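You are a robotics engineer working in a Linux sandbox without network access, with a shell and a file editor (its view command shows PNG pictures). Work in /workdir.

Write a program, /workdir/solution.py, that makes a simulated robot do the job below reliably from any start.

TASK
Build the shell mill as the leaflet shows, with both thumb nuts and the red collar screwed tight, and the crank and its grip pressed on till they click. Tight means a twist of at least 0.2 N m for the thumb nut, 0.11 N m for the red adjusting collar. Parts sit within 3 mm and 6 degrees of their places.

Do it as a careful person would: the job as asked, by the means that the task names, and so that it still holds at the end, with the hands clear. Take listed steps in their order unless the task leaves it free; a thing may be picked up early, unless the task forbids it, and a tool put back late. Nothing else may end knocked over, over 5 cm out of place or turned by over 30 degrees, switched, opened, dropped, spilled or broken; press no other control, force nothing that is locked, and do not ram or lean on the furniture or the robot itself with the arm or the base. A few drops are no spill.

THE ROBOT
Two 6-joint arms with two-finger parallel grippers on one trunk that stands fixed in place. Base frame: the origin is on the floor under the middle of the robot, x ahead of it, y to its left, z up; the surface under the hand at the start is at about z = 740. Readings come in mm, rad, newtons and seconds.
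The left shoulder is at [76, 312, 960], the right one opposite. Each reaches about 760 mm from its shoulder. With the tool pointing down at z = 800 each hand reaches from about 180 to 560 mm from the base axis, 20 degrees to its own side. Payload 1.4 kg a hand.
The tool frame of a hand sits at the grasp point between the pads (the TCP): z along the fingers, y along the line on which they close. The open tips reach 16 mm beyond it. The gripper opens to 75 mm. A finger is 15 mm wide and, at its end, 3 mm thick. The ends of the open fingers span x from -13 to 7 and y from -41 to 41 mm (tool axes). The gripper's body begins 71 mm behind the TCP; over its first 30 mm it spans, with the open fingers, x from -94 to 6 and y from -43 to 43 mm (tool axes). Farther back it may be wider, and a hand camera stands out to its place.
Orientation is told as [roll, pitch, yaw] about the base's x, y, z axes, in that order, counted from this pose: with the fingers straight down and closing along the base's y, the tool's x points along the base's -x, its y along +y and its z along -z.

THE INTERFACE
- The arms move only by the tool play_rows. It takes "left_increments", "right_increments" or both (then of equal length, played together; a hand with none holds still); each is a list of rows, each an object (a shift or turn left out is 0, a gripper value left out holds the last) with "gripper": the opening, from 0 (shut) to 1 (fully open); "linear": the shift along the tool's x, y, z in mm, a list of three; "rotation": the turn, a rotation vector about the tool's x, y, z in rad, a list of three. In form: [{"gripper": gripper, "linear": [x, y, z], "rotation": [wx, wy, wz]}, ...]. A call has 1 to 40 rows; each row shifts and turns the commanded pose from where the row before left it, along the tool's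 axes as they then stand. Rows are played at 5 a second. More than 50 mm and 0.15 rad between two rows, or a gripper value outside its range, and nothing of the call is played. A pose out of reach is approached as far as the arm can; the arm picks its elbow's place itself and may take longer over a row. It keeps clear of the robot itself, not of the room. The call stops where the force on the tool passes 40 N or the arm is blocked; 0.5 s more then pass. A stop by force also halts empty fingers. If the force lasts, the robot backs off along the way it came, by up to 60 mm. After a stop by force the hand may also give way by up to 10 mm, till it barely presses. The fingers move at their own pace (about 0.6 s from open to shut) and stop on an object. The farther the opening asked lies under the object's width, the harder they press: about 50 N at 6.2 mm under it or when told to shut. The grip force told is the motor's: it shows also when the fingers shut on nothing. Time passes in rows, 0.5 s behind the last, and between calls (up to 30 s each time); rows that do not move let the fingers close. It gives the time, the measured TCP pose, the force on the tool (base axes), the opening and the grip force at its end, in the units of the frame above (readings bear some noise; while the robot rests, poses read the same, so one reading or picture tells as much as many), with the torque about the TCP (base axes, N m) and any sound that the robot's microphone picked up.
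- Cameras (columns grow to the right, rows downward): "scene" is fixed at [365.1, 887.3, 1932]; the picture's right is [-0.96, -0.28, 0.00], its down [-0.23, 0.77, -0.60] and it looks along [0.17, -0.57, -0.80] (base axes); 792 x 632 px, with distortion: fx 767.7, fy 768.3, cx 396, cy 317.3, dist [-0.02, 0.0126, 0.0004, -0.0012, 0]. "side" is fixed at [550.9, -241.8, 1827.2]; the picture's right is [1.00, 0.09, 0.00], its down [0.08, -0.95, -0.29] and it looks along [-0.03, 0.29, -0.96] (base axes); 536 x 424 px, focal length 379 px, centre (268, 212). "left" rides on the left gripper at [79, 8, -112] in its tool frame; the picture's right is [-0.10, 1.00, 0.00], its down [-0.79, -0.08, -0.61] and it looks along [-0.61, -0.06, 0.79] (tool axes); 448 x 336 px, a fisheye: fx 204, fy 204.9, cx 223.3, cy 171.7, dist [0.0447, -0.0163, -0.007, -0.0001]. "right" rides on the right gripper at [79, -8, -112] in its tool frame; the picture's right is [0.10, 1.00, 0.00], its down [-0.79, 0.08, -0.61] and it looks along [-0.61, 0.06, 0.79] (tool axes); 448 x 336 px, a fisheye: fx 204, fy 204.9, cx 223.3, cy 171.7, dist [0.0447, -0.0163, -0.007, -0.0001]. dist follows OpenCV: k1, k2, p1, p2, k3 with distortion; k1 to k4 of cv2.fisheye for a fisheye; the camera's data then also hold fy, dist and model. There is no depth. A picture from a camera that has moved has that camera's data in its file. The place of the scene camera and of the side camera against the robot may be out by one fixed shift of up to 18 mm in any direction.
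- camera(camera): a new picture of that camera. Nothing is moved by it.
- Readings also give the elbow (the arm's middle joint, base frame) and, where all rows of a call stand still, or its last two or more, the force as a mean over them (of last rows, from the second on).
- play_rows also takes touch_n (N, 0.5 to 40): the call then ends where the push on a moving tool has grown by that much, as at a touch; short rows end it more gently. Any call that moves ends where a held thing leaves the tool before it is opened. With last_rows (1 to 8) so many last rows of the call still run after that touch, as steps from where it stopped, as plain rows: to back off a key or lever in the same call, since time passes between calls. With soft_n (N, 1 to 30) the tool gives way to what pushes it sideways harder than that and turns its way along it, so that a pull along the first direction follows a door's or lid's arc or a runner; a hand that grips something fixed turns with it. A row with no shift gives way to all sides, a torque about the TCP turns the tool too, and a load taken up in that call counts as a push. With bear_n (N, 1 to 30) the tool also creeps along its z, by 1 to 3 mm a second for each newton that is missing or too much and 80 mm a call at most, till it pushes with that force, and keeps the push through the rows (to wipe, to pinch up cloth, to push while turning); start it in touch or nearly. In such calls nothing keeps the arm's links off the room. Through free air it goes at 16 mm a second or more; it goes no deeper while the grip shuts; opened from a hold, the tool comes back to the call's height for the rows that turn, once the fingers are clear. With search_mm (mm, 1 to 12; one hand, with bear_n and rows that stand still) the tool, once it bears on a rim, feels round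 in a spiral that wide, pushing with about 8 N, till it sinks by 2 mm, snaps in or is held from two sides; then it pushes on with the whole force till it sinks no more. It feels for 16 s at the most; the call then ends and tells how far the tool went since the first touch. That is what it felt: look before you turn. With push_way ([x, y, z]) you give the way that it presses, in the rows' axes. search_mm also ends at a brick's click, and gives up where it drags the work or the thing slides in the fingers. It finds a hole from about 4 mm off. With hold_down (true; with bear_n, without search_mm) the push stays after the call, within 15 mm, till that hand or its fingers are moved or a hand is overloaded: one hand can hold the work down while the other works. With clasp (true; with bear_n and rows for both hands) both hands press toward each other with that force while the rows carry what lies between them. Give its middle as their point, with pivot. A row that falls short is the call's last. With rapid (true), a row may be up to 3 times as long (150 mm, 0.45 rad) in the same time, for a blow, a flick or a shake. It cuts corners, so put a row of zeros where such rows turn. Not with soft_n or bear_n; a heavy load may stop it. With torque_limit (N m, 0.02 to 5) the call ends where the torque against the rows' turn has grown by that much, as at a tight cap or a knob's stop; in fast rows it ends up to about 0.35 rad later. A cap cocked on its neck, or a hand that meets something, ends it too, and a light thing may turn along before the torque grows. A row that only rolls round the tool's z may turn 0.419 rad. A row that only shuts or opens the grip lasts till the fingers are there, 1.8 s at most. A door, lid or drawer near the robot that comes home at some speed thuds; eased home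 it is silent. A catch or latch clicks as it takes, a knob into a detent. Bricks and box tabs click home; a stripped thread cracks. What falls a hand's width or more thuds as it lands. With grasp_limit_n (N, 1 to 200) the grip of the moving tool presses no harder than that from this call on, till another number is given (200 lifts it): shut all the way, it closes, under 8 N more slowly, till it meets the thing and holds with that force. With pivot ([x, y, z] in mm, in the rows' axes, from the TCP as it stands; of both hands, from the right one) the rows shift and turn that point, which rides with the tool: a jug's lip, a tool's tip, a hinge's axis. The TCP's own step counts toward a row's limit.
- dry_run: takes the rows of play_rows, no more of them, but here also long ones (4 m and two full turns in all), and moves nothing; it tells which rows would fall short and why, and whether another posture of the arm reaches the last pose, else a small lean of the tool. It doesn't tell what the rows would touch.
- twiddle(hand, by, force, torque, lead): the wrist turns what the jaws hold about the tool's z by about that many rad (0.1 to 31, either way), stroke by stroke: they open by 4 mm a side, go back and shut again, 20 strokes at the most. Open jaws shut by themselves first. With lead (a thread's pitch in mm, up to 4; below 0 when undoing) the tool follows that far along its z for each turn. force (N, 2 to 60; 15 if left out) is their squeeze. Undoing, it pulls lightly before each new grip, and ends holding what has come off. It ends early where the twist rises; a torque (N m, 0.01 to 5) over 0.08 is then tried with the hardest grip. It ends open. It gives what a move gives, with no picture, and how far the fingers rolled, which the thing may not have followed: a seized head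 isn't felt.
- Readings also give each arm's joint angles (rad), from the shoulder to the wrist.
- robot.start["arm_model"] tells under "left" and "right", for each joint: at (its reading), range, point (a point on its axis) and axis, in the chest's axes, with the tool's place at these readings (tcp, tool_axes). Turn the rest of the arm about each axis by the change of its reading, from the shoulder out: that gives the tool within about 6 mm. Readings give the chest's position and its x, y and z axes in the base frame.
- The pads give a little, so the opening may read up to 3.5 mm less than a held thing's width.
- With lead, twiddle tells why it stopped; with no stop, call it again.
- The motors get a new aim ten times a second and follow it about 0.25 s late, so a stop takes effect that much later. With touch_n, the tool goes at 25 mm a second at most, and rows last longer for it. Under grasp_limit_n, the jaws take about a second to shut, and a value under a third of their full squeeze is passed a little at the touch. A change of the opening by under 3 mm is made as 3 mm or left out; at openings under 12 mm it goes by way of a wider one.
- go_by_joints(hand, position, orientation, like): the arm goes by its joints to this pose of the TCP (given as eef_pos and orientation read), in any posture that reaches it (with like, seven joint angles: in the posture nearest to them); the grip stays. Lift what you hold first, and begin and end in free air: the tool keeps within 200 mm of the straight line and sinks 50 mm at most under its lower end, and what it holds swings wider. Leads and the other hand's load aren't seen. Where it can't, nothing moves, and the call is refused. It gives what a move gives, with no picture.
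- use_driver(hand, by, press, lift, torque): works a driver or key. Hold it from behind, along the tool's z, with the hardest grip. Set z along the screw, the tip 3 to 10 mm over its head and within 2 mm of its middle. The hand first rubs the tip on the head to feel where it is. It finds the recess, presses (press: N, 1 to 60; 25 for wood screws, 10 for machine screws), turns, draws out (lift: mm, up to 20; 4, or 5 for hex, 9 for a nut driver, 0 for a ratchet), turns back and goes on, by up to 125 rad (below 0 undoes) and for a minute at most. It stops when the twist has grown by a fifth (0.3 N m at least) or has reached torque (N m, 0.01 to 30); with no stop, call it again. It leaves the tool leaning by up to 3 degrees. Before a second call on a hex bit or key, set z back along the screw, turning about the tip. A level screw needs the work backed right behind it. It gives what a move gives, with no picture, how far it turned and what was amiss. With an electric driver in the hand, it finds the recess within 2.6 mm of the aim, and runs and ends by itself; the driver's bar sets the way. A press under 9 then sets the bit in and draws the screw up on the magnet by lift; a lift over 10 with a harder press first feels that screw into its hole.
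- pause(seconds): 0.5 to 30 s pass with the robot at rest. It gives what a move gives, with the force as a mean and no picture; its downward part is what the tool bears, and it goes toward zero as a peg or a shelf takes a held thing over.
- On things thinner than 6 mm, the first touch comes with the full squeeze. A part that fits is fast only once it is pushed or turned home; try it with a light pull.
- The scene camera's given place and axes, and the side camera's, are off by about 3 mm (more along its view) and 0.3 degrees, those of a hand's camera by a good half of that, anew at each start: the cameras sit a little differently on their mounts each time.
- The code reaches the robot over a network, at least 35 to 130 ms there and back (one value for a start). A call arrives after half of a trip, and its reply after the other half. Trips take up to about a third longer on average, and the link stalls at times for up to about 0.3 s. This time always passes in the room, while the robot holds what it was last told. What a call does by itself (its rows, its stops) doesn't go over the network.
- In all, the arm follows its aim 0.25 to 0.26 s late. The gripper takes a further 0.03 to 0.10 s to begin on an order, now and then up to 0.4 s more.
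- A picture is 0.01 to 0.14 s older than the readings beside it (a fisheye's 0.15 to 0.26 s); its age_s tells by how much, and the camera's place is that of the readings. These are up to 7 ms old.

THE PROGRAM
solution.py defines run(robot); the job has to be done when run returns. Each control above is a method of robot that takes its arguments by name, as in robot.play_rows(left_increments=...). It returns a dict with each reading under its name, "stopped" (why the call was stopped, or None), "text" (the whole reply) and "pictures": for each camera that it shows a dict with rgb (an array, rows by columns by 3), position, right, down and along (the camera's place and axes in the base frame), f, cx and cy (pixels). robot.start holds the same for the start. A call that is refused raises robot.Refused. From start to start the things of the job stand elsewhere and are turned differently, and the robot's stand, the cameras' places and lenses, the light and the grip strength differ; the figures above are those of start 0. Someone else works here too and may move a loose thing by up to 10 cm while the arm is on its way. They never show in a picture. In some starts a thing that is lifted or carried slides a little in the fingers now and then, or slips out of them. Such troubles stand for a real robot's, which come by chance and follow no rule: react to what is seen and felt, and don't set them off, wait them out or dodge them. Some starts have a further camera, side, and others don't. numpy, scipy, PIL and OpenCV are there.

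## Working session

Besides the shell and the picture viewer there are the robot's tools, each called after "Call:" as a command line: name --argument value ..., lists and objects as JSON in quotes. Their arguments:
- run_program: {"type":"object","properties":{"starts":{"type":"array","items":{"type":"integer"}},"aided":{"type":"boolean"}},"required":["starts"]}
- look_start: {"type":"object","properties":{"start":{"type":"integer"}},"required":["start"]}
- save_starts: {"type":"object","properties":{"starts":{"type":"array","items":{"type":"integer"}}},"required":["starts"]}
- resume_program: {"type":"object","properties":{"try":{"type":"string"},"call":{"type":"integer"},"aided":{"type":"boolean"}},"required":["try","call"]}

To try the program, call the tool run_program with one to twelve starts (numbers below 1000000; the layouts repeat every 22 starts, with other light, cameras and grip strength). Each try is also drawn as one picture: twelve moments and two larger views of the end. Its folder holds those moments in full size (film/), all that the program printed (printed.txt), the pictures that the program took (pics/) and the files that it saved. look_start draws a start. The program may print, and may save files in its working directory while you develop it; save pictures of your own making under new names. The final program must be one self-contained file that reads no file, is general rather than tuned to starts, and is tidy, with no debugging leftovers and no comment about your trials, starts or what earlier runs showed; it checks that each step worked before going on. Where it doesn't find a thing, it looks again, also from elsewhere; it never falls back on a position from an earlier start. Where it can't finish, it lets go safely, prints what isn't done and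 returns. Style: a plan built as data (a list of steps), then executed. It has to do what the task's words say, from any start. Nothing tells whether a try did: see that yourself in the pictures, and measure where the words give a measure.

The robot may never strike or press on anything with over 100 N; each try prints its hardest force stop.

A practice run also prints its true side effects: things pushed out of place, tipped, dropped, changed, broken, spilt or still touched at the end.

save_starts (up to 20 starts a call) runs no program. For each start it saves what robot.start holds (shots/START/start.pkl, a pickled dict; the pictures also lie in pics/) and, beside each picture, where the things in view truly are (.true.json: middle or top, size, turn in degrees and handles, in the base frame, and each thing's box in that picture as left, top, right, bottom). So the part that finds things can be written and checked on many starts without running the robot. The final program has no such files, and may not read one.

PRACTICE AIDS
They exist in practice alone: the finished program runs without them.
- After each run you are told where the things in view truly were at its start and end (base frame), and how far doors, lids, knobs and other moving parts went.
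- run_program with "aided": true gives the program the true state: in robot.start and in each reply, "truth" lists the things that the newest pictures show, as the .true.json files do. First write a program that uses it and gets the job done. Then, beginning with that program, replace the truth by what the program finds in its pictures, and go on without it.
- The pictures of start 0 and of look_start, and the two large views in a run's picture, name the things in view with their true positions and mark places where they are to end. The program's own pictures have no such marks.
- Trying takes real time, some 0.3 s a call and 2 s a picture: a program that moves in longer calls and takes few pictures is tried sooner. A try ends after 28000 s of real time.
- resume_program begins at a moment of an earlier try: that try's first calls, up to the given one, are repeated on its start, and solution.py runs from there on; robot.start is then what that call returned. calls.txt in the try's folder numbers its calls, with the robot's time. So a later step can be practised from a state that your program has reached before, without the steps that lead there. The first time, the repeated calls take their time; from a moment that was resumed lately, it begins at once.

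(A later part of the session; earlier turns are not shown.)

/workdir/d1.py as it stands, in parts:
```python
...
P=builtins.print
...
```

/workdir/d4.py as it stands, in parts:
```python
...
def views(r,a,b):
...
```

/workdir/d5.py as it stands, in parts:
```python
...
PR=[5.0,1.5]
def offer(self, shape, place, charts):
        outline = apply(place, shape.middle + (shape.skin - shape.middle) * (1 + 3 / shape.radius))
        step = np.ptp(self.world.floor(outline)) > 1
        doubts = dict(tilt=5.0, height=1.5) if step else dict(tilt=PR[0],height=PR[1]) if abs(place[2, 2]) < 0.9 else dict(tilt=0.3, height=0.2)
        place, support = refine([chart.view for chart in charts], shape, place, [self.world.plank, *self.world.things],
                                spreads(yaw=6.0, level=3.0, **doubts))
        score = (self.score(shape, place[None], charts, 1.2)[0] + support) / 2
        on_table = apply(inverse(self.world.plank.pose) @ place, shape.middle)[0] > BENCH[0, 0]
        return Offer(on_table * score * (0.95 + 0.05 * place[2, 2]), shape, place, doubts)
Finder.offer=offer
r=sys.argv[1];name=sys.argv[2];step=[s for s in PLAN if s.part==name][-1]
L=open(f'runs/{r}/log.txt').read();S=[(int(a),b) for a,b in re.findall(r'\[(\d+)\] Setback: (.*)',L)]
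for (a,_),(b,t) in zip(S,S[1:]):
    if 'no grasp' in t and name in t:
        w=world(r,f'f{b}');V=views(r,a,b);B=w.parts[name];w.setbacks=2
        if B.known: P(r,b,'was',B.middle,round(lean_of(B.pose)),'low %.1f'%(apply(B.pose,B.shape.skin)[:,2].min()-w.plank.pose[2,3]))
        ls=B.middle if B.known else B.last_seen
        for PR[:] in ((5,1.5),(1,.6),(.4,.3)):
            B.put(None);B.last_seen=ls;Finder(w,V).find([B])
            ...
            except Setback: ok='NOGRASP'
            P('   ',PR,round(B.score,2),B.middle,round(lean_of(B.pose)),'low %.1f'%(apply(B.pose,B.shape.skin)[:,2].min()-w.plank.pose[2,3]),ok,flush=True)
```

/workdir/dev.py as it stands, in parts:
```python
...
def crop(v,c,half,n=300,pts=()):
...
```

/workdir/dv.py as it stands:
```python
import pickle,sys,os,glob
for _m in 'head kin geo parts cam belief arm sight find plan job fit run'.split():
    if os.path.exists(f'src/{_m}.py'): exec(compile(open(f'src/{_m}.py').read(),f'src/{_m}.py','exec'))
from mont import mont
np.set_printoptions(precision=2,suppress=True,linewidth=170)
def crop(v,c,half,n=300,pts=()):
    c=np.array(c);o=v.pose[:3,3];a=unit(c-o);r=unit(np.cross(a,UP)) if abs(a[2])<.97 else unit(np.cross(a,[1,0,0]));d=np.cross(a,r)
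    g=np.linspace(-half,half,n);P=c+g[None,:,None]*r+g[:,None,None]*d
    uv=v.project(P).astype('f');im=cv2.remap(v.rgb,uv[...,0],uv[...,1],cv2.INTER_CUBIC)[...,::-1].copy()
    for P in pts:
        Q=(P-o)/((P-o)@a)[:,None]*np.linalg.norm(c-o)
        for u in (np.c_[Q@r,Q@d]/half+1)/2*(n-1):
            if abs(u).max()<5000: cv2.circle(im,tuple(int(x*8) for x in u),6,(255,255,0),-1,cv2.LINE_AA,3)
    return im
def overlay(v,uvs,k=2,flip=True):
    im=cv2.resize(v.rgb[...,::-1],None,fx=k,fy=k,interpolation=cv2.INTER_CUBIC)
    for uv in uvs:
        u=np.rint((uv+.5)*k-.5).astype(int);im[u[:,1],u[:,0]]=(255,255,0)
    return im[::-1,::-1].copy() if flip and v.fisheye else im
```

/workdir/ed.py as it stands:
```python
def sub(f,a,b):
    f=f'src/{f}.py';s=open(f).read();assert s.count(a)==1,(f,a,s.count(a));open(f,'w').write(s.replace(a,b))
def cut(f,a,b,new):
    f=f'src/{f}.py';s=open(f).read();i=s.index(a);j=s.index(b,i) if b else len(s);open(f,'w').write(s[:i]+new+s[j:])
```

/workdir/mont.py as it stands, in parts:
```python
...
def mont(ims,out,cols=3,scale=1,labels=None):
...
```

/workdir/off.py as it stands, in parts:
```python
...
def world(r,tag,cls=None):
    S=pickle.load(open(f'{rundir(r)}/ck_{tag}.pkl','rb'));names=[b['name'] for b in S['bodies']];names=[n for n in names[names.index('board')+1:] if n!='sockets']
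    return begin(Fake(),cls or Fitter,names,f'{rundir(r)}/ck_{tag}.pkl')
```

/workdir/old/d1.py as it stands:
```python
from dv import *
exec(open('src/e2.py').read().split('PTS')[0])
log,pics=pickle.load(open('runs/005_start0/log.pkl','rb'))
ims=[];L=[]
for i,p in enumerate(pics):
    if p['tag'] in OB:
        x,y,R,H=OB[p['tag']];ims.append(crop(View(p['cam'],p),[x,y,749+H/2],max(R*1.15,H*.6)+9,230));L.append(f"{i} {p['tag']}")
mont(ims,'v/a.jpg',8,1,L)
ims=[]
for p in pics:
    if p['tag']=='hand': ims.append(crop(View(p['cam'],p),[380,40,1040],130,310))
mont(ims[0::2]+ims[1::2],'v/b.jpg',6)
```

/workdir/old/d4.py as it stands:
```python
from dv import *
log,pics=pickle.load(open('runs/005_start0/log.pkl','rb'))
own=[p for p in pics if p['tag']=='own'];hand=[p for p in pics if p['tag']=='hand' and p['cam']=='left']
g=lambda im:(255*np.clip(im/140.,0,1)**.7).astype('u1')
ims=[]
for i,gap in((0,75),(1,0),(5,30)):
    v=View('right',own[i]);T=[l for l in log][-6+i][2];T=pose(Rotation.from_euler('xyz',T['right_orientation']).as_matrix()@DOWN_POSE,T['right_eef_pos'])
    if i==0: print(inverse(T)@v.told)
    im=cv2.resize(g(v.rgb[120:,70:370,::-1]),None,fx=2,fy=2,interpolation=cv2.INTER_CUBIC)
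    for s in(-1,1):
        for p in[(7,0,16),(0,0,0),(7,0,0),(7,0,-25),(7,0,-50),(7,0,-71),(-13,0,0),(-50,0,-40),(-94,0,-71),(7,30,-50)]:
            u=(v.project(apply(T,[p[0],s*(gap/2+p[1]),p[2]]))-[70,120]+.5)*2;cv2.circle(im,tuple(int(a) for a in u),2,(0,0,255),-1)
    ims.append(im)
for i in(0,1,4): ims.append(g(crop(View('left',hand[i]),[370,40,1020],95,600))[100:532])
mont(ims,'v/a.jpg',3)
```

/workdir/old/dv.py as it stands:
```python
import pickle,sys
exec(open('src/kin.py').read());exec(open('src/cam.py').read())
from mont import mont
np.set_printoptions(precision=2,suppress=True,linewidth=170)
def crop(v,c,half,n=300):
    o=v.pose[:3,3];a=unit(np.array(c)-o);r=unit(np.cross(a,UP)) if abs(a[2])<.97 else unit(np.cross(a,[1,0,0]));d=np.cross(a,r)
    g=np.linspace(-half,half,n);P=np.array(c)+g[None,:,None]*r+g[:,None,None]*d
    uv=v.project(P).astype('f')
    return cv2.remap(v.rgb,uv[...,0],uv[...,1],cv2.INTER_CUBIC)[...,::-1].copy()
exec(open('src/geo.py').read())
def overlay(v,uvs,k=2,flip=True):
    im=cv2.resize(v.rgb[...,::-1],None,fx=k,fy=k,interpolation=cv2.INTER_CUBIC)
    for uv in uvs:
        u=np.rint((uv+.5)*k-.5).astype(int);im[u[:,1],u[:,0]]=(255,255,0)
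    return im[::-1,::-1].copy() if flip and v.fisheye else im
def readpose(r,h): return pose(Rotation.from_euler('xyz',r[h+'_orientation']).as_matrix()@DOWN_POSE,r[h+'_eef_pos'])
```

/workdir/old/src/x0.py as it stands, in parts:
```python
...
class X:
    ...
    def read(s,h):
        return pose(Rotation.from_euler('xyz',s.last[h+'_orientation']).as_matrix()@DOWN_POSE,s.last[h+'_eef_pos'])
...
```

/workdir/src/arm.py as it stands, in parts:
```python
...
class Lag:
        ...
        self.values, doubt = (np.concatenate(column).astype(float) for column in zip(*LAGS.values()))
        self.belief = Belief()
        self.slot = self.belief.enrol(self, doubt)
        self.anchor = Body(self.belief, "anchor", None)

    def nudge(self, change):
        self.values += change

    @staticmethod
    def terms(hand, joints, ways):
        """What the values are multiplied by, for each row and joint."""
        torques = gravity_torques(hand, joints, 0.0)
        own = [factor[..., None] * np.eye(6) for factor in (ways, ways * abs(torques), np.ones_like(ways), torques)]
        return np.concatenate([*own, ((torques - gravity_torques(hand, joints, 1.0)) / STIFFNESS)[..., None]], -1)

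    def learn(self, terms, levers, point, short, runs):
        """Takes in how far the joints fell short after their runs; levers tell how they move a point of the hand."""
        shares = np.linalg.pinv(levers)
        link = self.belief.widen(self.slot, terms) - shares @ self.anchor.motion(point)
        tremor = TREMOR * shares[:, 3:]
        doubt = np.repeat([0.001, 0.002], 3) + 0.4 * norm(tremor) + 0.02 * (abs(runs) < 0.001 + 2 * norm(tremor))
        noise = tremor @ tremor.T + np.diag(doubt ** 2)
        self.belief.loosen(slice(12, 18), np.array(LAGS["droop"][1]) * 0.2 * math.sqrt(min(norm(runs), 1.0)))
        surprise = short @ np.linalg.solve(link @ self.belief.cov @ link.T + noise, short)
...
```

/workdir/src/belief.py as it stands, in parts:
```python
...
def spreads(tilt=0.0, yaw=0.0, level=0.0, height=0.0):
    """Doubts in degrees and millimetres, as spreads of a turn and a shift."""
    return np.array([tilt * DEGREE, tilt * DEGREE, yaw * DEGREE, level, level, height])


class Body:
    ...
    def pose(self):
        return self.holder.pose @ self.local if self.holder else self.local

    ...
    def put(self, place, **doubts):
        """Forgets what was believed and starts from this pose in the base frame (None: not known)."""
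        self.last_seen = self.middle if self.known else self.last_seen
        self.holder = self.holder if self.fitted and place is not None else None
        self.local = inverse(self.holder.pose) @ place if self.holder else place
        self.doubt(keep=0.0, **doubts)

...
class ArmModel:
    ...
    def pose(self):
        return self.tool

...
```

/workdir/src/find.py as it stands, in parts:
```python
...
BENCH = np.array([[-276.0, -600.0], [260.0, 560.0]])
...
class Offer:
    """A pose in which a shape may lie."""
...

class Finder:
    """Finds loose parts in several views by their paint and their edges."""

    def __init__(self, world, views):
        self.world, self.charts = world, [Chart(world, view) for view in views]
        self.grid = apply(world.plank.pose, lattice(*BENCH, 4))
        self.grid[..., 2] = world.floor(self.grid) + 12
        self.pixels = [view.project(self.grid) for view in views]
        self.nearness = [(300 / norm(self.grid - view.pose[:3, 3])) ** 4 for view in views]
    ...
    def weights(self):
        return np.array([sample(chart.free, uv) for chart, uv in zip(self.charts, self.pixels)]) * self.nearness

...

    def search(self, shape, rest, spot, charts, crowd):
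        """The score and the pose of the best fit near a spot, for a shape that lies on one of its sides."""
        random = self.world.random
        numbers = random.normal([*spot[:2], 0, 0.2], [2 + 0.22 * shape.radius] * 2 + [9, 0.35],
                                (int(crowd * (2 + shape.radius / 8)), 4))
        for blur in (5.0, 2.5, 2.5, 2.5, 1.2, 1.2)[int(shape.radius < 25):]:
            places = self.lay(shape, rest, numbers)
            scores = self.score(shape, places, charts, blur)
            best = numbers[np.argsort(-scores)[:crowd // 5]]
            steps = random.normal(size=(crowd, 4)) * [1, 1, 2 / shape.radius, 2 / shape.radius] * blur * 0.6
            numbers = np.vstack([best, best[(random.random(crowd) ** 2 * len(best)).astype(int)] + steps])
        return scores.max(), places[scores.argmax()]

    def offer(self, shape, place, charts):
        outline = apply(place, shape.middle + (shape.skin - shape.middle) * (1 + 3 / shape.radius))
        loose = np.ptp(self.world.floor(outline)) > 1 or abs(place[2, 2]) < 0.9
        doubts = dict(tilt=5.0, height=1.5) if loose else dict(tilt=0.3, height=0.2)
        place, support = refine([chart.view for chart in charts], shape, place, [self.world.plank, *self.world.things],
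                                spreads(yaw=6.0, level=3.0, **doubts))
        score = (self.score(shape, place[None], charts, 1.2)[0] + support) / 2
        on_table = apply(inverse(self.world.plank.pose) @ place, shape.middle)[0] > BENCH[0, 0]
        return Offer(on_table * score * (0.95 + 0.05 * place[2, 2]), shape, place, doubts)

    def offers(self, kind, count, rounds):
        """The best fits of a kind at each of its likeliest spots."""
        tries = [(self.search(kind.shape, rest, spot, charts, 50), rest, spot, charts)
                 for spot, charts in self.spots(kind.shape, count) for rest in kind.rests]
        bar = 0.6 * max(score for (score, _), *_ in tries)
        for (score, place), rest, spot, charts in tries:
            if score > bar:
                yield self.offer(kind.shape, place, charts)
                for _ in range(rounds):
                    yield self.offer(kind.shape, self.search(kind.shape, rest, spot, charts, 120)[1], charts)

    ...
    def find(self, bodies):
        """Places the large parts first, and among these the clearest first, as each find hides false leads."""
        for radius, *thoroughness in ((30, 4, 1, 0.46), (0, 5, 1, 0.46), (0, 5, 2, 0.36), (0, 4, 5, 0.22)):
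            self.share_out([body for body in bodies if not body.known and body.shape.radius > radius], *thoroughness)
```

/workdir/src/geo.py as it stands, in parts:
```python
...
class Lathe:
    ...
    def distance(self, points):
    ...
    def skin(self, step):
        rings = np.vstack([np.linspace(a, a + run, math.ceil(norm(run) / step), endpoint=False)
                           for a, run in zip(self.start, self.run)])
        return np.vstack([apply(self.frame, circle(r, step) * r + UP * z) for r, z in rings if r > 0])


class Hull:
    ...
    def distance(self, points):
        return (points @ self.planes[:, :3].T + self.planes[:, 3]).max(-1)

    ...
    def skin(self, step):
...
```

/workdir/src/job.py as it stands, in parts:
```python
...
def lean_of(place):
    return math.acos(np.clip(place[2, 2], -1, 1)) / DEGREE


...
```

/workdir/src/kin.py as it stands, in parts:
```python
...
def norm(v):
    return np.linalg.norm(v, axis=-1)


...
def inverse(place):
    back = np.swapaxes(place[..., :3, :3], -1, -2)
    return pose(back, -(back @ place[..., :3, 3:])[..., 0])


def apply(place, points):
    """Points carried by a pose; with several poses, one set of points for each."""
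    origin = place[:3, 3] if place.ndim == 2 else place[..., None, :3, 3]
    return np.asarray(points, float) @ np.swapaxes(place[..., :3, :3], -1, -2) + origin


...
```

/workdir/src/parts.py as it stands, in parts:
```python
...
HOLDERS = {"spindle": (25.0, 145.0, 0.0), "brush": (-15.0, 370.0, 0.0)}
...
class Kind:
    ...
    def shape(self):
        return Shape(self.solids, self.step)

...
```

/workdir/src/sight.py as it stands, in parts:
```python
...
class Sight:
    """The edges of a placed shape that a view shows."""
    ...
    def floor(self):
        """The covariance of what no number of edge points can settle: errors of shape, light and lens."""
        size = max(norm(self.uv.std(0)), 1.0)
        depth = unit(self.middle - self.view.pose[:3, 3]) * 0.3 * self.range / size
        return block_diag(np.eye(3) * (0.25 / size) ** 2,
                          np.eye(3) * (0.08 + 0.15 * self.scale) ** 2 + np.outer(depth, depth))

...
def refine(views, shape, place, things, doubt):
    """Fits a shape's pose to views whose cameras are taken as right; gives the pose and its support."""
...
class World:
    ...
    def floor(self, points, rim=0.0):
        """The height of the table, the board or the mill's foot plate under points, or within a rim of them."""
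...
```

View /workdir/v/a.jpg

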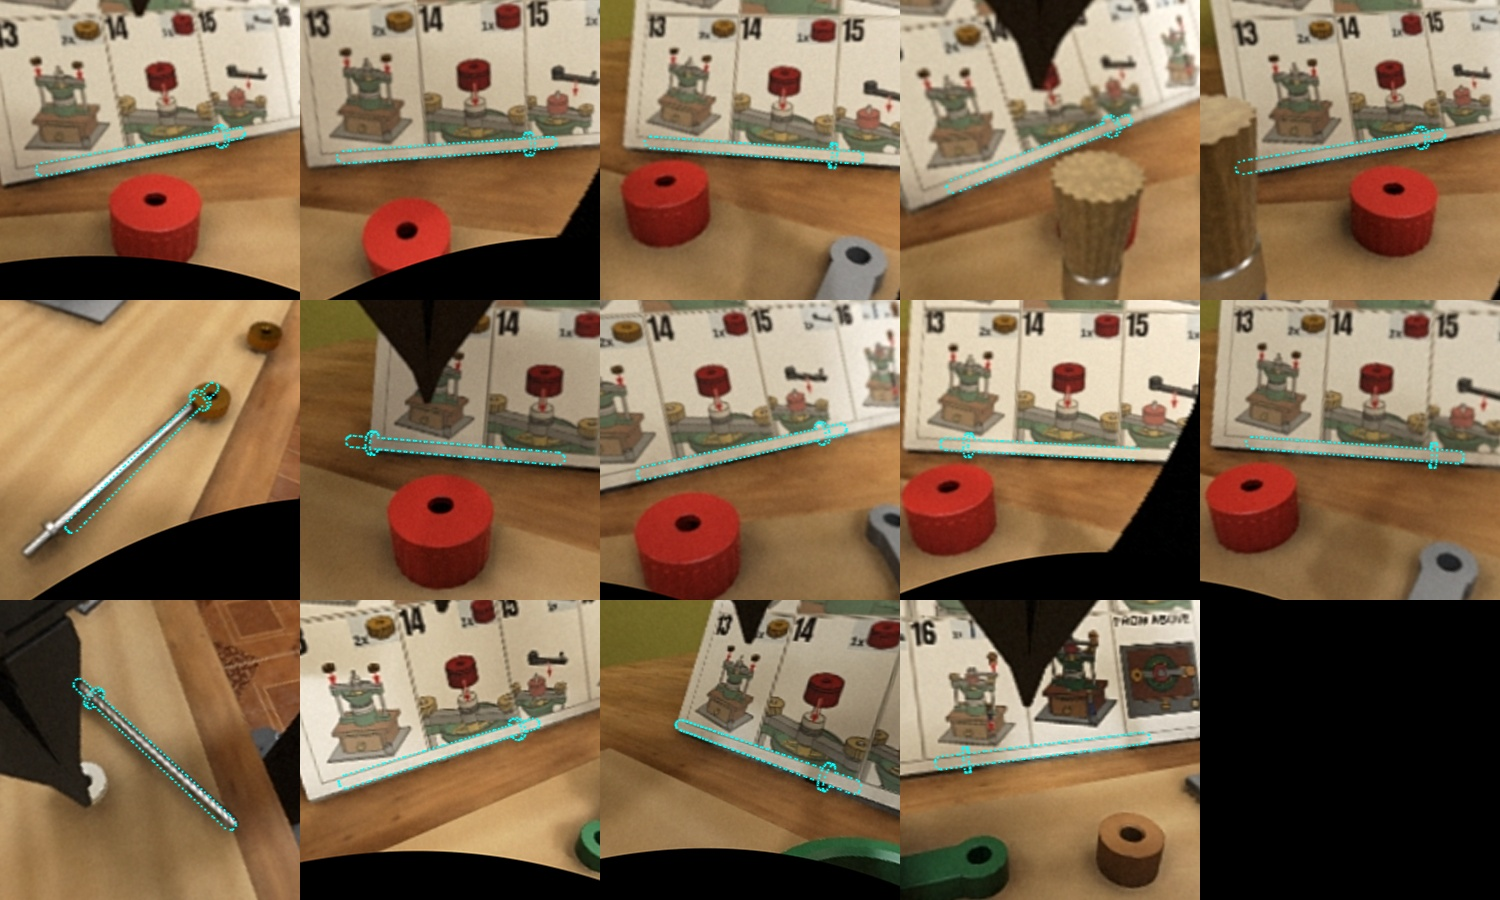

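```bash
cd /workdir && cp -r src old/src_049b && python3 - <<'E'
from ed import *
sub('find','''        random = self.world.random
        numbers = random.normal([*spot''','''        random, lying = self.world.random, abs(rest[2, 2]) < 0.5
        numbers = random.normal([*spot''')
sub('find','''            numbers = np.vstack([best, best[(random.random(crowd) ** 2 * len(best)).astype(int)] + steps])
''','''            numbers = np.vstack([best, best[(random.random(crowd) ** 2 * len(best)).astype(int)] + steps])
            if lying:
                numbers = np.vstack([numbers, self.lengthwise(best[0], shape.radius * blur / 10)])
''')
sub('find','''    def search(self, shape, rest, spot, charts, crowd):''','''    @staticmethod
    def lengthwise(numbers, reach):
        """The numbers of a lying shape when it is slid along its length, either way round."""
        x, y, yaw, tilt = numbers
        return [(x + shift * math.cos(yaw), y + shift * math.sin(yaw), yaw + flip, tilt)
                for shift in np.linspace(-reach, reach, 9) for flip in (0, math.pi)]

    def search(self, shape, rest, spot, charts, crowd):''')
cut('find','''        loose = np.ptp(self.world.floor(outline))''','''    def offers(''','''        doubts = dict(tilt=5.0, height=1.5)
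        if np.ptp(self.world.floor(outline)) < 1:
            slender = shape.radius > 4 * norm(shape.skin[:, :2]).max()
            doubts = dict(tilt=0.3, height=0.2) if slender or abs(place[2, 2]) > 0.9 else doubts
        place, support = refine([chart.view for chart in charts], shape, place, [self.world.plank, *self.world.things],
                                spreads(yaw=6.0, level=3.0, **doubts))
        score = (self.score(shape, place[None], charts, 1.2)[0] + support) / 2
        x, y, _ = apply(inverse(self.world.plank.pose) @ place, shape.middle)
        trust = 0.0 if x < BENCH[0, 0] else 0.6 if x > np.interp(y, *self.world.leaflet) + 3 else 1.0
        return Offer(trust * score * (0.95 + 0.05 * place[2, 2]), shape, place, doubts)

''')
E
python3 - <<'E'
s=open('/workdir/d5.py').read()
i=s.index('PR=[5');j=s.index("r=sys.argv")
s=s[:i]+s[j:]
s=s.replace("for PR[:] in ((5,1.5),(1,.6),(.4,.3)):","for PR in range(2):").replace("round(B.score,2),B.middle,","round(B.score,2),B.middle,B.pose[:2,2],")
open('/workdir/d5.py','w').write(s)
E
(timeout 500 python3 d5.py 049_start2014 spindle > /tmp/o1 2>&1 & timeout 500 python3 d5.py 049_start2020 spindle > /tmp/o2 2>&1 & timeout 500 python3 d5.py 049_start2005 brush > /tmp/o3 2>&1 & timeout 500 python3 d5.py 049_start2009 spindle > /tmp/o4 2>&1 & wait); cat /tmp/o[1-4]
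```

```text
049_start2014 714 was [355.8   48.94 752.72] 95 low -6.1
    0 0.45 [356.88  48.91 754.84] [-0.52  0.86] 92 low -0.8 ok
    1 0.43 [356.44  49.52 752.84] [-0.51  0.85] 95 low -5.8 NOGRASP
049_start2014 833 was [694.05 322.47 746.37] 88 low -11.9
    0 0.36 [493.71 146.07 754.99] [0.87 0.49] 92 low -0.2 ok
    1 0.36 [493.55 146.12 755.09] [0.87 0.49] 92 low -0.0 ok
049_start2014 850 was [695.43 341.31 747.55] 89 low -9.9
    0 0.43 [493.74 148.18 755.03] [0.88 0.48] 92 low -0.2 ok
    1 0.43 [493.89 148.29 755.02] [0.88 0.48] 92 low -0.2 ok
    0 0.43 [666.2   36.14 758.53] [0.3  0.93] 101 low -7.7 NOGRASP
    1 0.37 [493.41 146.87 754.97] [0.87 0.5 ] 92 low -0.2 ok
049_start2014 907 was [684.61 123.07 748.37] 90 low -8.5
    0 0.38 [488.98 135.53 754.92] [0.89 0.46] 92 low -0.3 ok
    1 0.38 [488.93 135.28 754.9 ] [0.88 0.47] 92 low -0.4 ok
049_start2020 508 was [474.55 190.24 748.32] 97 low -13.4
    0 0.38 [473.22 190.97 755.32] [-0.9   0.44] 92 low 0.0 ok
    1 0.37 [473.25 190.94 755.29] [-0.9   0.44] 92 low -0.0 ok
049_start2005 1670 was [582.67 262.72 755.08] 89 low -2.0
    0 0.47 [582.72 263.32 756.05] [ 0.76 -0.64] 88 low -0.5 ok
    1 0.47 [582.28 263.17 756.09] [ 0.76 -0.65] 88 low -0.5 ok
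049_start2009 227 was [707.47 207.52 747.7 ] 90 low -8.9
    0 0.42 [364.3   88.43 755.16] [0.27 0.96] 92 low -0.0 ok
    1 0.41 [364.78  90.2  755.22] [0.27 0.96] 92 low 0.1 ok
049_start2009 243 was [708.35 208.5  746.9 ] 89 low -10.5
    0 0.57 [383.97 112.87 755.06] [-0.26 -0.97] 92 low -0.1 ok
    1 0.54 [382.68 107.44 755.04] [-0.26 -0.96] 92 low -0.1 ok
049_start2009 259 was [705.25 209.23 748.19] 89 low -9.2
    0 0.3 [710.49 202.61 746.  ] [-0.22  0.97] 92 low -9.3 NOGRASP
    1 0.3 [718.89 170.13 746.12] [-0.21  0.98] 92 low -8.9 NOGRASP
049_start2009 275 was [710.56 201.99 745.38] 92 low -9.9
    0 0.31 [711.7  200.07 746.04] [-0.2   0.98] 92 low -9.1 NOGRASP
    1 0.32 [663.4  249.41 770.91] [-0.74 -0.53] 66 low -10.6 ok
049_start2009 291 was [700.51 227.76 748.55] 89 low -8.9
    0 0.37 [686.94 239.47 754.31] [ 0.52 -0.84] 101 low -11.1 NOGRASP
    1 0.34 [666.16 263.62 769.89] [ 0.66 -0.61] 115 low -12.3 ok
049_start2009 339 was [367.18  87.28 753.  ] 95 low -6.4
    0 0.39 [362.54  80.86 755.06] [0.28 0.96] 92 low -0.0 ok
    1 0.39 [364.8   89.2  754.92] [0.28 0.96] 92 low -0.2 ok
    0 0.44 [376.67 111.51 754.91] [-0.25 -0.97] 92 low -0.5 ok
    1 0.44 [376.7  111.6  754.91] [-0.25 -0.97] 92 low -0.4 ok
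049_start2009 400 was [701.85 246.02 745.14] 90 low -11.5
    0 0.48 [359.27  84.94 755.19] [0.27 0.96] 92 low -0.1 ok
    1 0.47 [360.15  88.2  755.18] [0.27 0.96] 92 low -0.0 ok
049_start2009 422 was [720.3  175.13 744.65] 93 low -11.9
    0 0.49 [374.49 116.46 754.92] [-0.3  -0.95] 92 low -0.3 ok
    1 0.49 [374.76 117.29 754.9 ] [-0.3  -0.95] 92 low -0.3 ok
049_start2009 438 was [712.68 201.56 745.28] 92 low -10.2
    0 0.34 [704.81 224.82 746.05] [ 0.3  -0.95] 92 low -9.1 NOGRASP
    1 0.34 [704.77 224.91 746.05] [ 0.3  -0.95] 92 low -9.1 NOGRASP
049_start2009 454 was [711.15 205.67 745.3 ] 91 low -10.8
    0 0.31 [711.4  198.66 746.01] [-0.21  0.98] 92 low -9.2 NOGRASP
    1 0.31 [711.26 199.33 746.  ] [-0.21  0.98] 92 low -9.2 NOGRASP
```

```bash
cd /workdir && python3 - <<'E'
from ed import *
sub('find','self.lengthwise(best[0], shape.radius * blur / 10)','self.lengthwise(best[0], shape.radius / 2)')
sub('find','np.linspace(-reach, reach, 9)','np.arange(-reach, reach, 1.5)')
E
sed -i 's/try: w.next_move(B,Stop(B.pose,UP\*32),\[w.way_down(step)\],());ok=.ok./try: ok=""/' d5.py
(timeout 500 python3 d5.py 049_start2014 spindle > /tmp/o1 2>&1 & timeout 500 python3 d5.py 049_start2020 spindle > /tmp/o2 2>&1 & timeout 500 python3 d5.py 049_start2005 brush > /tmp/o3 2>&1 & timeout 500 python3 d5.py 049_start2009 spindle > /tmp/o4 2>&1 & wait); cat /tmp/o[1-4]
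```

```text
049_start2014 714 was [355.8   48.94 752.72] 95 low -6.1
    0 0.45 [357.12  48.44 751.46] [-0.52  0.85] 95 low -7.8 
    1 0.44 [356.24  49.86 755.41] [-0.51  0.86] 93 low -0.4 
049_start2014 833 was [694.05 322.47 746.37] 88 low -11.9
    0 0.36 [493.57 146.14 755.09] [0.87 0.49] 92 low -0.1 
    1 0.4 [668.9   94.06 759.32] [-0.36 -0.9 ] 76 low -11.1 
049_start2014 850 was [695.43 341.31 747.55] 89 low -9.9
    0 0.43 [493.64 148.13 755.02] [0.88 0.48] 92 low -0.2 
    1 0.43 [493.88 148.29 755.02] [0.88 0.48] 92 low -0.2 
    0 0.38 [650.26  49.52 768.76] [0.56 0.75] 110 low -8.0 
    1 0.42 [665.55  39.15 758.89] [0.32 0.93] 101 low -7.6 
049_start2014 907 was [684.61 123.07 748.37] 90 low -8.5
    0 0.38 [488.74 135.16 754.9 ] [0.88 0.47] 92 low -0.4 
    1 0.38 [489.04 135.53 754.93] [0.89 0.46] 92 low -0.3 
049_start2020 508 was [474.55 190.24 748.32] 97 low -13.4
    0 0.37 [473.36 190.9  755.28] [-0.9   0.44] 92 low -0.0 
    1 0.37 [473.19 191.   755.31] [-0.9   0.44] 92 low -0.0 
049_start2005 1670 was [582.67 262.72 755.08] 89 low -2.0
    0 0.47 [582.35 263.04 756.14] [ 0.76 -0.64] 88 low -0.3 
    1 0.47 [582.28 263.12 756.12] [ 0.76 -0.65] 88 low -0.4 
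049_start2009 227 was [707.47 207.52 747.7 ] 90 low -8.9
    0 0.41 [364.86  90.48 755.21] [0.27 0.96] 92 low 0.1 
    1 0.42 [364.29  88.35 755.14] [0.27 0.96] 92 low 0.0 
049_start2009 243 was [708.35 208.5  746.9 ] 89 low -10.5
    0 0.56 [383.43 110.54 755.05] [-0.26 -0.97] 92 low -0.1 
    1 0.56 [383.33 110.08 755.05] [-0.26 -0.97] 92 low -0.1 
049_start2009 259 was [705.25 209.23 748.19] 89 low -9.2
    0 0.3 [703.62 228.07 746.09] [-0.22  0.97] 92 low -9.3 
    1 0.3 [703.63 228.02 746.1 ] [-0.22  0.97] 92 low -9.3 
049_start2009 275 was [710.56 201.99 745.38] 92 low -9.9
    0 0.31 [717.78 176.93 746.02] [-0.21  0.98] 92 low -9.1 
    1 0.31 [709.39 209.97 745.96] [-0.2   0.98] 92 low -9.3 
049_start2009 291 was [700.51 227.76 748.55] 89 low -8.9
    0 0.37 [686.14 239.03 754.86] [ 0.51 -0.84] 100 low -10.1 
    1 0.34 [665.73 263.63 770.24] [ 0.67 -0.59] 116 low -13.0 
049_start2009 339 was [367.18  87.28 753.  ] 95 low -6.4
    0 0.36 [365.2   82.78 755.12] [0.24 0.97] 92 low 0.0 
    1 0.4 [364.2   86.84 754.89] [0.28 0.96] 92 low -0.4 
    0 0.44 [376.62 111.41 754.94] [-0.25 -0.97] 92 low -0.4 
    1 0.44 [376.68 111.49 754.9 ] [-0.25 -0.97] 92 low -0.4 
049_start2009 400 was [701.85 246.02 745.14] 90 low -11.5
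    0 0.47 [359.92  87.39 755.15] [0.27 0.96] 92 low -0.1 
    1 0.48 [359.89  84.62 755.02] [0.28 0.96] 92 low -0.1 
049_start2009 422 was [720.3  175.13 744.65] 93 low -11.9
    0 0.49 [374.78 117.31 754.9 ] [-0.3  -0.95] 92 low -0.3 
    1 0.49 [374.73 117.27 754.9 ] [-0.3  -0.95] 92 low -0.3 
049_start2009 438 was [712.68 201.56 745.28] 92 low -10.2
    0 0.34 [704.78 224.92 746.05] [ 0.3  -0.95] 92 low -9.0 
    1 0.34 [704.78 224.92 746.04] [ 0.3  -0.95] 92 low -9.1 
049_start2009 454 was [711.15 205.67 745.3 ] 91 low -10.8
    0 0.31 [710.51 202.49 745.97] [-0.22  0.98] 92 low -9.3 
    1 0.31 [710.9  200.72 746.  ] [-0.21  0.98] 92 low -9.2 
```

```bash
cd /workdir && cat > d7.py <<'E'
from d4 import *
ims=[]
for r,a,b in(('049_start2009',195,227),('049_start2009',366,400),('049_start2009',400,422),('049_start2014',680,714),('049_start2014',833,850)):
    L=open(f'runs/{r}/log.txt').read();a=max(int(x) for x in re.findall(r'\[(\d+)\] Setback',L) if int(x)<b)
    w=world(r,f'f{b}');V=views(r,a,b);B=w.parts['spindle'];w.setbacks=2;B.put(None);F=Finder(w,V);F.find([B])
    near=norm(F.grid-B.middle)<67;F2=Finder(w,V) if 0 else None
    pl=B.pose;mid=B.middle;B.put(None);F=Finder(w,V)
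    for k in np.argsort(-F.weights()[:,near].sum(1))[:4]:
        v=V[k];ims.append(crop(v,mid,115,n=400,pts=[Sight(v,B.shape,pl).points]));P(r,b,k,end='; ')
mont(ims,'v/a.jpg',4)
E
python3 d7.py
```

```text
049_start2009 227 6; 049_start2009 227 8; 049_start2009 227 7; 049_start2009 227 4; 049_start2009 400 4; 049_start2009 400 11; 049_start2009 400 10; 049_start2009 400 3; 049_start2009 422 8; 049_start2009 422 1; 049_start2009 422 2; 049_start2009 422 0; 049_start2014 714 8; 049_start2014 714 22; 049_start2014 714 23; 049_start2014 714 7; 049_start2014 850 1; 049_start2014 850 5; 049_start2014 850 2; 049_start2014 850 0; 
```

View /workdir/v/a.jpg

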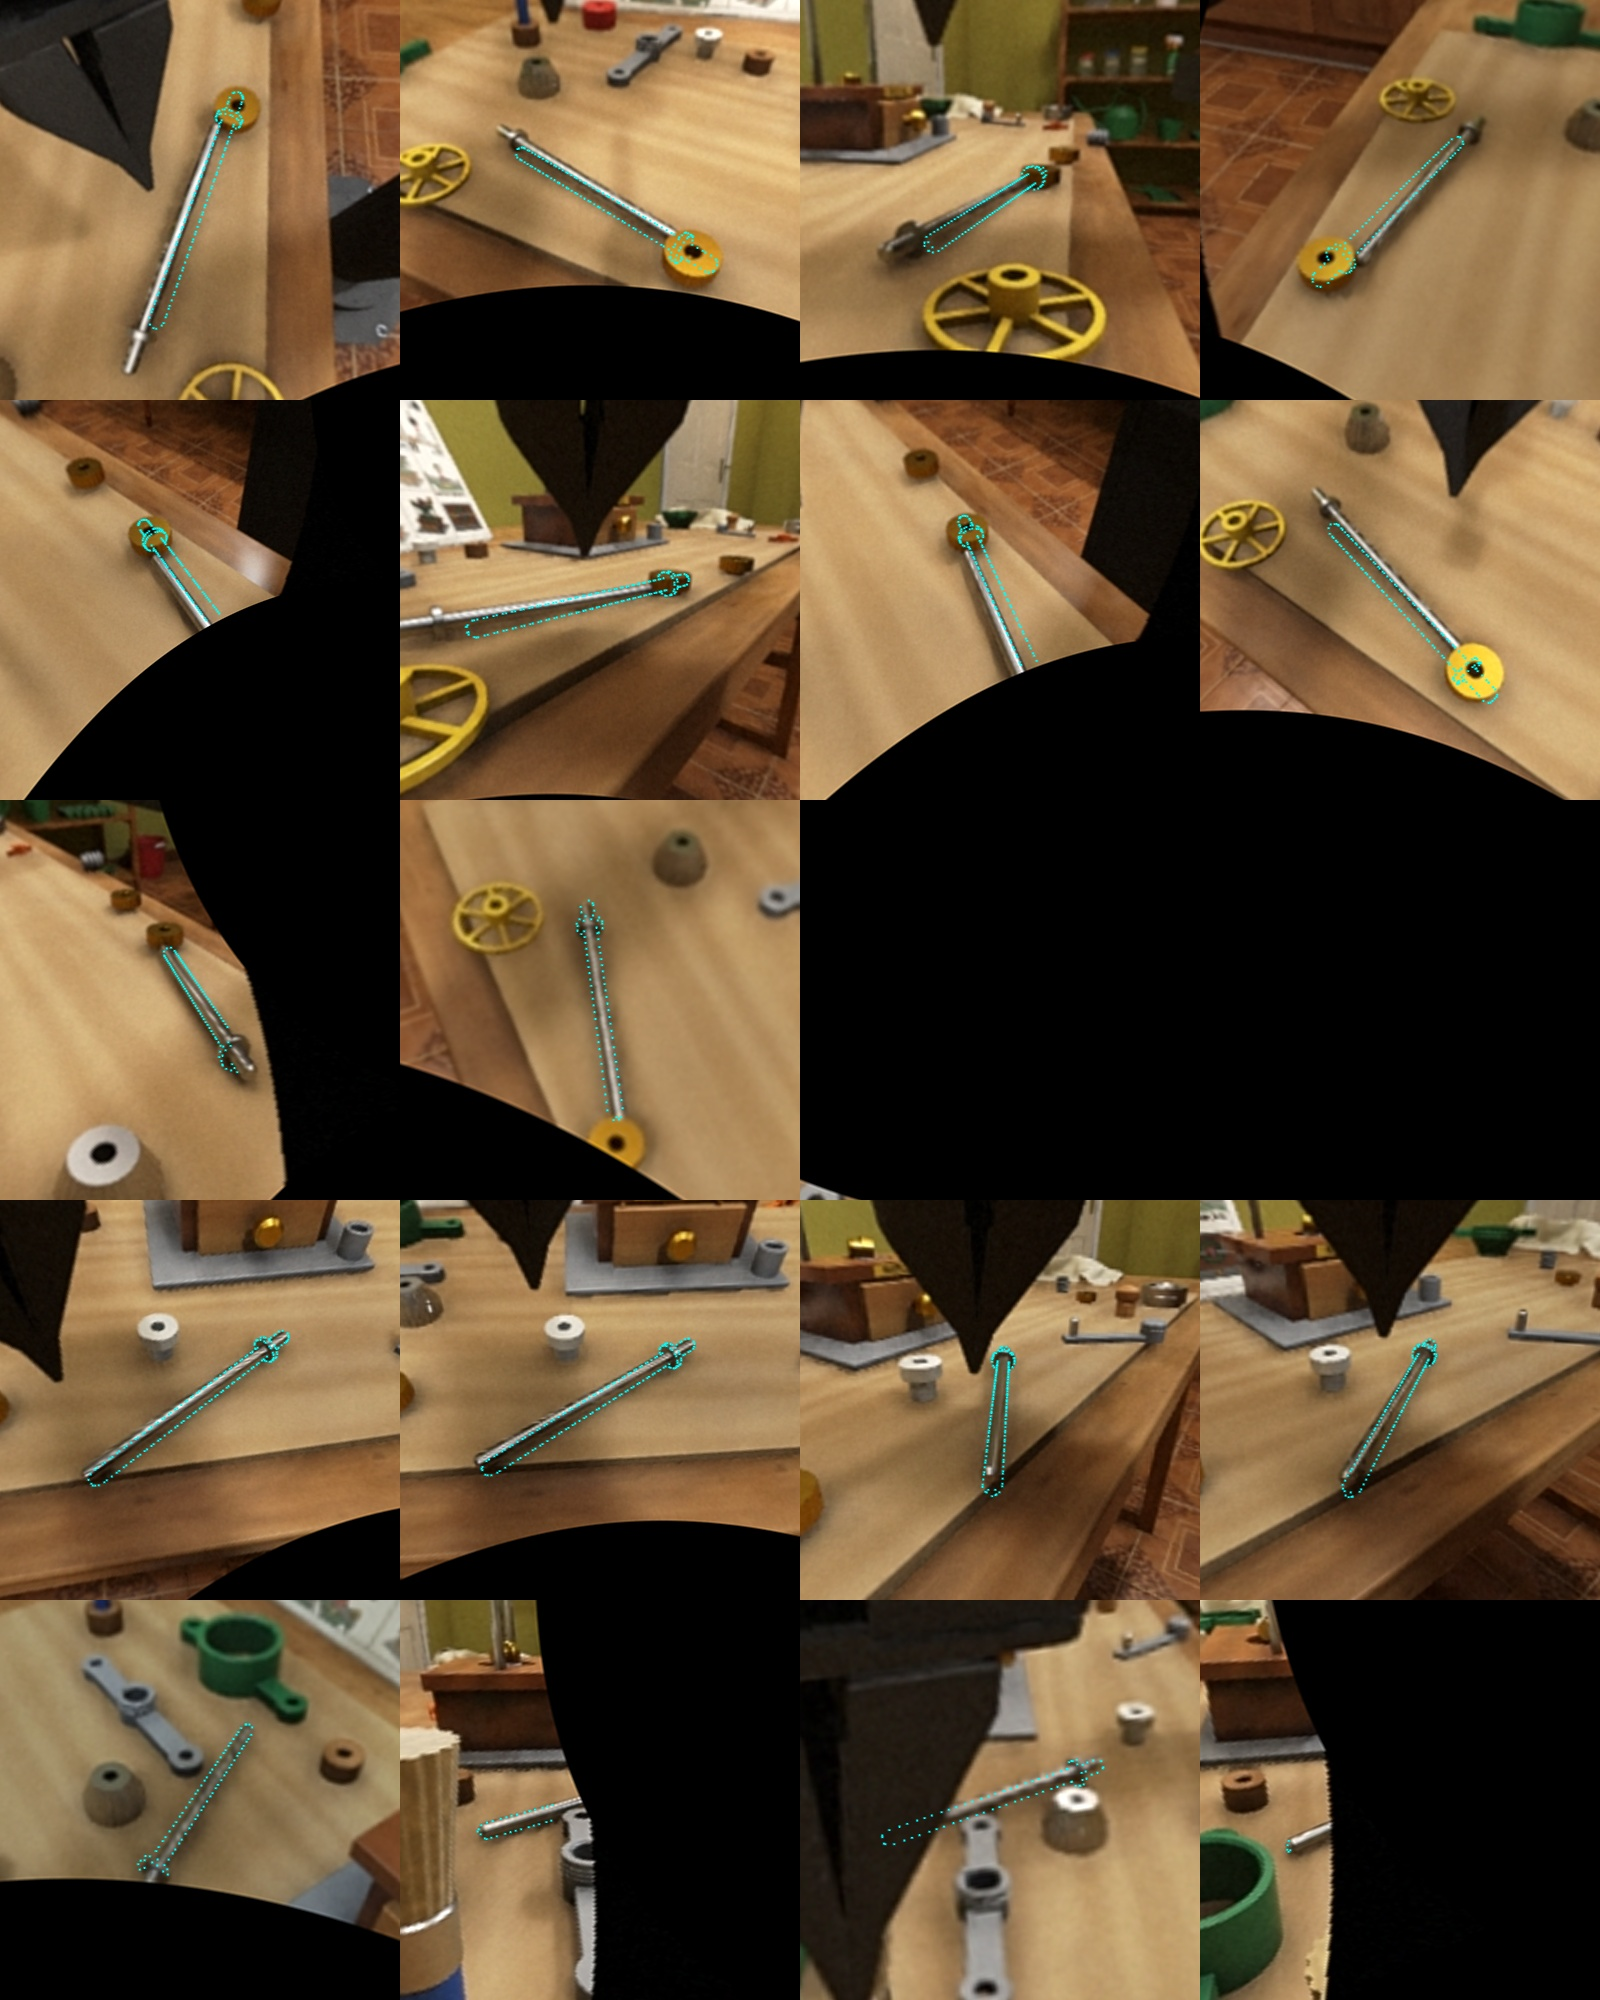

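```bash
cd /workdir && python3 - <<'E'
from ed import *
sub('find','''        x, y, _ = apply(inverse(self.world.plank.pose) @ place, shape.middle)
        trust = 0.0 if x < BENCH[0, 0] else 0.6 if x > np.interp(y, *self.world.leaflet) + 3 else 1.0
        return Offer(trust * score * (0.95 + 0.05 * place[2, 2]), shape, place, doubts)
''','''        return Offer(self.credit(shape, place) * score * (0.95 + 0.05 * place[2, 2]), shape, place, doubts)
''')
sub('find','''    def offer(self, shape, place, charts):''','''    def credit(self, shape, place):
        """How credible a pose is: not at all off the table, and less so in the leaflet or through a known thing."""
        x, y, _ = apply(inverse(self.world.plank.pose) @ place, shape.middle)
        skin = apply(place, shape.skin[::1 + len(shape.skin) // 300])
        through = any(thing.shape.distance(apply(inverse(thing.pose), skin)).min() < -3.5 for thing in self.world.things)
        return (x > BENCH[0, 0]) * (0.65 if through or x > np.interp(y, *self.world.leaflet) + 3 else 1.0)

    def offer(self, shape, place, charts):''')
E
cat > d8.py <<'E'
from d4 import *
NEW=Finder;_s=open('old/src_047/find.py').read();exec(_s[_s.index('class Finder'):]);OLD=Finder
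for r in sys.argv[1:]:
    L=open(f'runs/{r}/log.txt').read();b=int(re.search(r'\[(\d+)\] CHECKPOINT 0 ',L)[1])
    w=world(r,'0');V=views(r,20,b);B=[p for p in w.parts.values() if p.name not in HOLDERS];ref={p:(p.middle,p.pose[:3,2]) for p in B if p.known};out={}
    for cls in(OLD,NEW):
        t=time.process_time()
        for p in B: p.put(None);p.last_seen=None
        cls(w,V).find(B)
        P(r,'old' if cls is OLD else 'new','%.0fs'%(time.process_time()-t),*[f"{p.name}:{p.score:.2f}"+(f"(t{lean_of(p.pose):.0f} d{min(norm(p.middle-ref[q][0]) for q in ref if q.kind is p.kind):.0f} a{max(p.pose[:3,2]@ref[q][1] for q in ref if q.kind is p.kind):.2f})" if p.known else '?') for p in ref if not p.known or p.score<.42 or lean_of(p.pose)>5 or min(norm(p.middle-ref[q][0]) for q in ref if q.kind is p.kind)>3],flush=True)
E
(timeout 300 python3 d5.py 049_start2009 spindle > /tmp/o4 2>&1; timeout 300 python3 d8.py 036_start23 036_start28 036_start37 036_start38 036_start29 > /tmp/o1 2>&1) & timeout 360 python3 d8.py 038_start62 038_start56 038_start54 038_start49 038_start53 038_start63 > /tmp/o2 2>&1; wait; cat /tmp/o4 /tmp/o1 /tmp/o2
```

```text
049_start2009 227 was [707.47 207.52 747.7 ] 90 low -8.9
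    0 0.37 [376.46 111.25 755.15] [-0.25 -0.97] 92 low -0.0 
    1 0.36 [376.5  111.52 755.14] [-0.25 -0.97] 92 low 0.0 
049_start2009 243 was [708.35 208.5  746.9 ] 89 low -10.5
    0 0.56 [383.43 110.54 755.05] [-0.26 -0.97] 92 low -0.1 
    1 0.56 [383.33 110.08 755.05] [-0.26 -0.97] 92 low -0.1 
049_start2009 259 was [705.25 209.23 748.19] 89 low -9.2
    0 0.32 [703.62 228.07 746.09] [-0.22  0.97] 92 low -9.3 
    1 0.32 [703.63 228.02 746.1 ] [-0.22  0.97] 92 low -9.3 
049_start2009 275 was [710.56 201.99 745.38] 92 low -9.9
    0 0.34 [717.78 176.93 746.02] [-0.21  0.98] 92 low -9.1 
    1 0.33 [709.39 209.97 745.96] [-0.2   0.98] 92 low -9.3 
049_start2009 291 was [700.51 227.76 748.55] 89 low -8.9
    0 0.37 [686.14 239.03 754.86] [ 0.51 -0.84] 100 low -10.1 
    1 0.34 [665.73 263.63 770.24] [ 0.67 -0.59] 116 low -13.0 
049_start2009 339 was [367.18  87.28 753.  ] 95 low -6.4
    0 0.36 [365.2   82.78 755.12] [0.24 0.97] 92 low 0.0 
    1 0.39 [370.87 111.88 754.77] [-0.25 -0.97] 91 low -0.6 
    0 0.44 [376.62 111.41 754.94] [-0.25 -0.97] 92 low -0.4 
    1 0.44 [376.68 111.49 754.9 ] [-0.25 -0.97] 92 low -0.4 
049_start2009 400 was [701.85 246.02 745.14] 90 low -11.5
    0 0.32 [359.22  84.8  755.23] [0.26 0.96] 92 low -0.1 
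    1 0.32 [359.17  84.62 755.23] [0.26 0.96] 92 low -0.1 
049_start2009 422 was [720.3  175.13 744.65] 93 low -11.9
    0 0.49 [374.78 117.31 754.9 ] [-0.3  -0.95] 92 low -0.3 
    1 0.49 [374.73 117.27 754.9 ] [-0.3  -0.95] 92 low -0.3 
049_start2009 438 was [712.68 201.56 745.28] 92 low -10.2
    0 0.37 [704.81 224.81 746.05] [ 0.3  -0.95] 92 low -9.1 
    1 0.37 [704.91 224.37 746.06] [ 0.3  -0.95] 92 low -9.0 
049_start2009 454 was [711.15 205.67 745.3 ] 91 low -10.8
    0 0.34 [710.51 202.49 745.97] [-0.22  0.98] 92 low -9.3 
    1 0.34 [710.9  200.72 746.  ] [-0.21  0.98] 92 low -9.2 
036_start23 old 24s worm:0.33(t86 d0 a1.00) left nut:0.61(t18 d0 a1.00)
036_start23 new 24s worm:0.33(t86 d0 a1.00) left nut:0.60(t18 d0 a1.00)
036_start28 old 15s
036_start28 new 17s
036_start37 old 23s sweeper:0.55(t16 d0 a1.00) hopper:0.57(t19 d0 a1.00) crank:0.54(t9 d1 a1.00)
036_start37 new 26s sweeper:0.55(t15 d0 a1.00) hopper:0.57(t19 d0 a1.00) crank:0.52(t8 d2 a1.00)
036_start38 old 30s drawer:0.37(t0 d1 a1.00) grip:0.24(t84 d278 a0.14) right nut:0.34(t90 d0 a1.00)
036_start38 new 29s drawer:0.37(t0 d0 a1.00) grip:0.24(t83 d278 a0.14) right nut:0.34(t90 d0 a1.00)
036_start29 old 13s worm:0.38(t90 d0 a1.00) housing:0.59(t11 d0 a1.00)
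036_start29 new 15s worm:0.38(t89 d0 a1.00) housing:0.59(t11 d0 a1.00)
038_start62 old 15s foot:0.38(t76 d0 a1.00)
038_start62 new 15s foot:0.38(t76 d0 a1.00)
038_start56 old 17s sweeper:0.46(t88 d0 a1.00)
038_start56 new 24s sweeper:0.46(t88 d0 a1.00)
038_start54 old 26s cone:0.44(t18 d0 a1.00) crank:0.60(t21 d0 a1.00) right nut:0.45(t45 d0 a1.00)
038_start54 new 27s cone:0.44(t18 d0 a1.00) crank:0.60(t22 d0 a1.00) right nut:0.44(t46 d0 a1.00)
038_start49 old 17s grip:0.37(t83 d0 a1.00)
038_start49 new 18s grip:0.37(t83 d0 a1.00)
038_start53 old 20s cone:0.56(t27 d0 a1.00) collar:0.75(t20 d0 a1.00)
038_start53 new 23s cone:0.56(t27 d0 a1.00) collar:0.74(t20 d0 a1.00)
038_start63 old 17s cone:0.46(t21 d0 a1.00) crank:0.50(t6 d1 a1.00)
038_start63 new 18s cone:0.48(t21 d0 a1.00)
```

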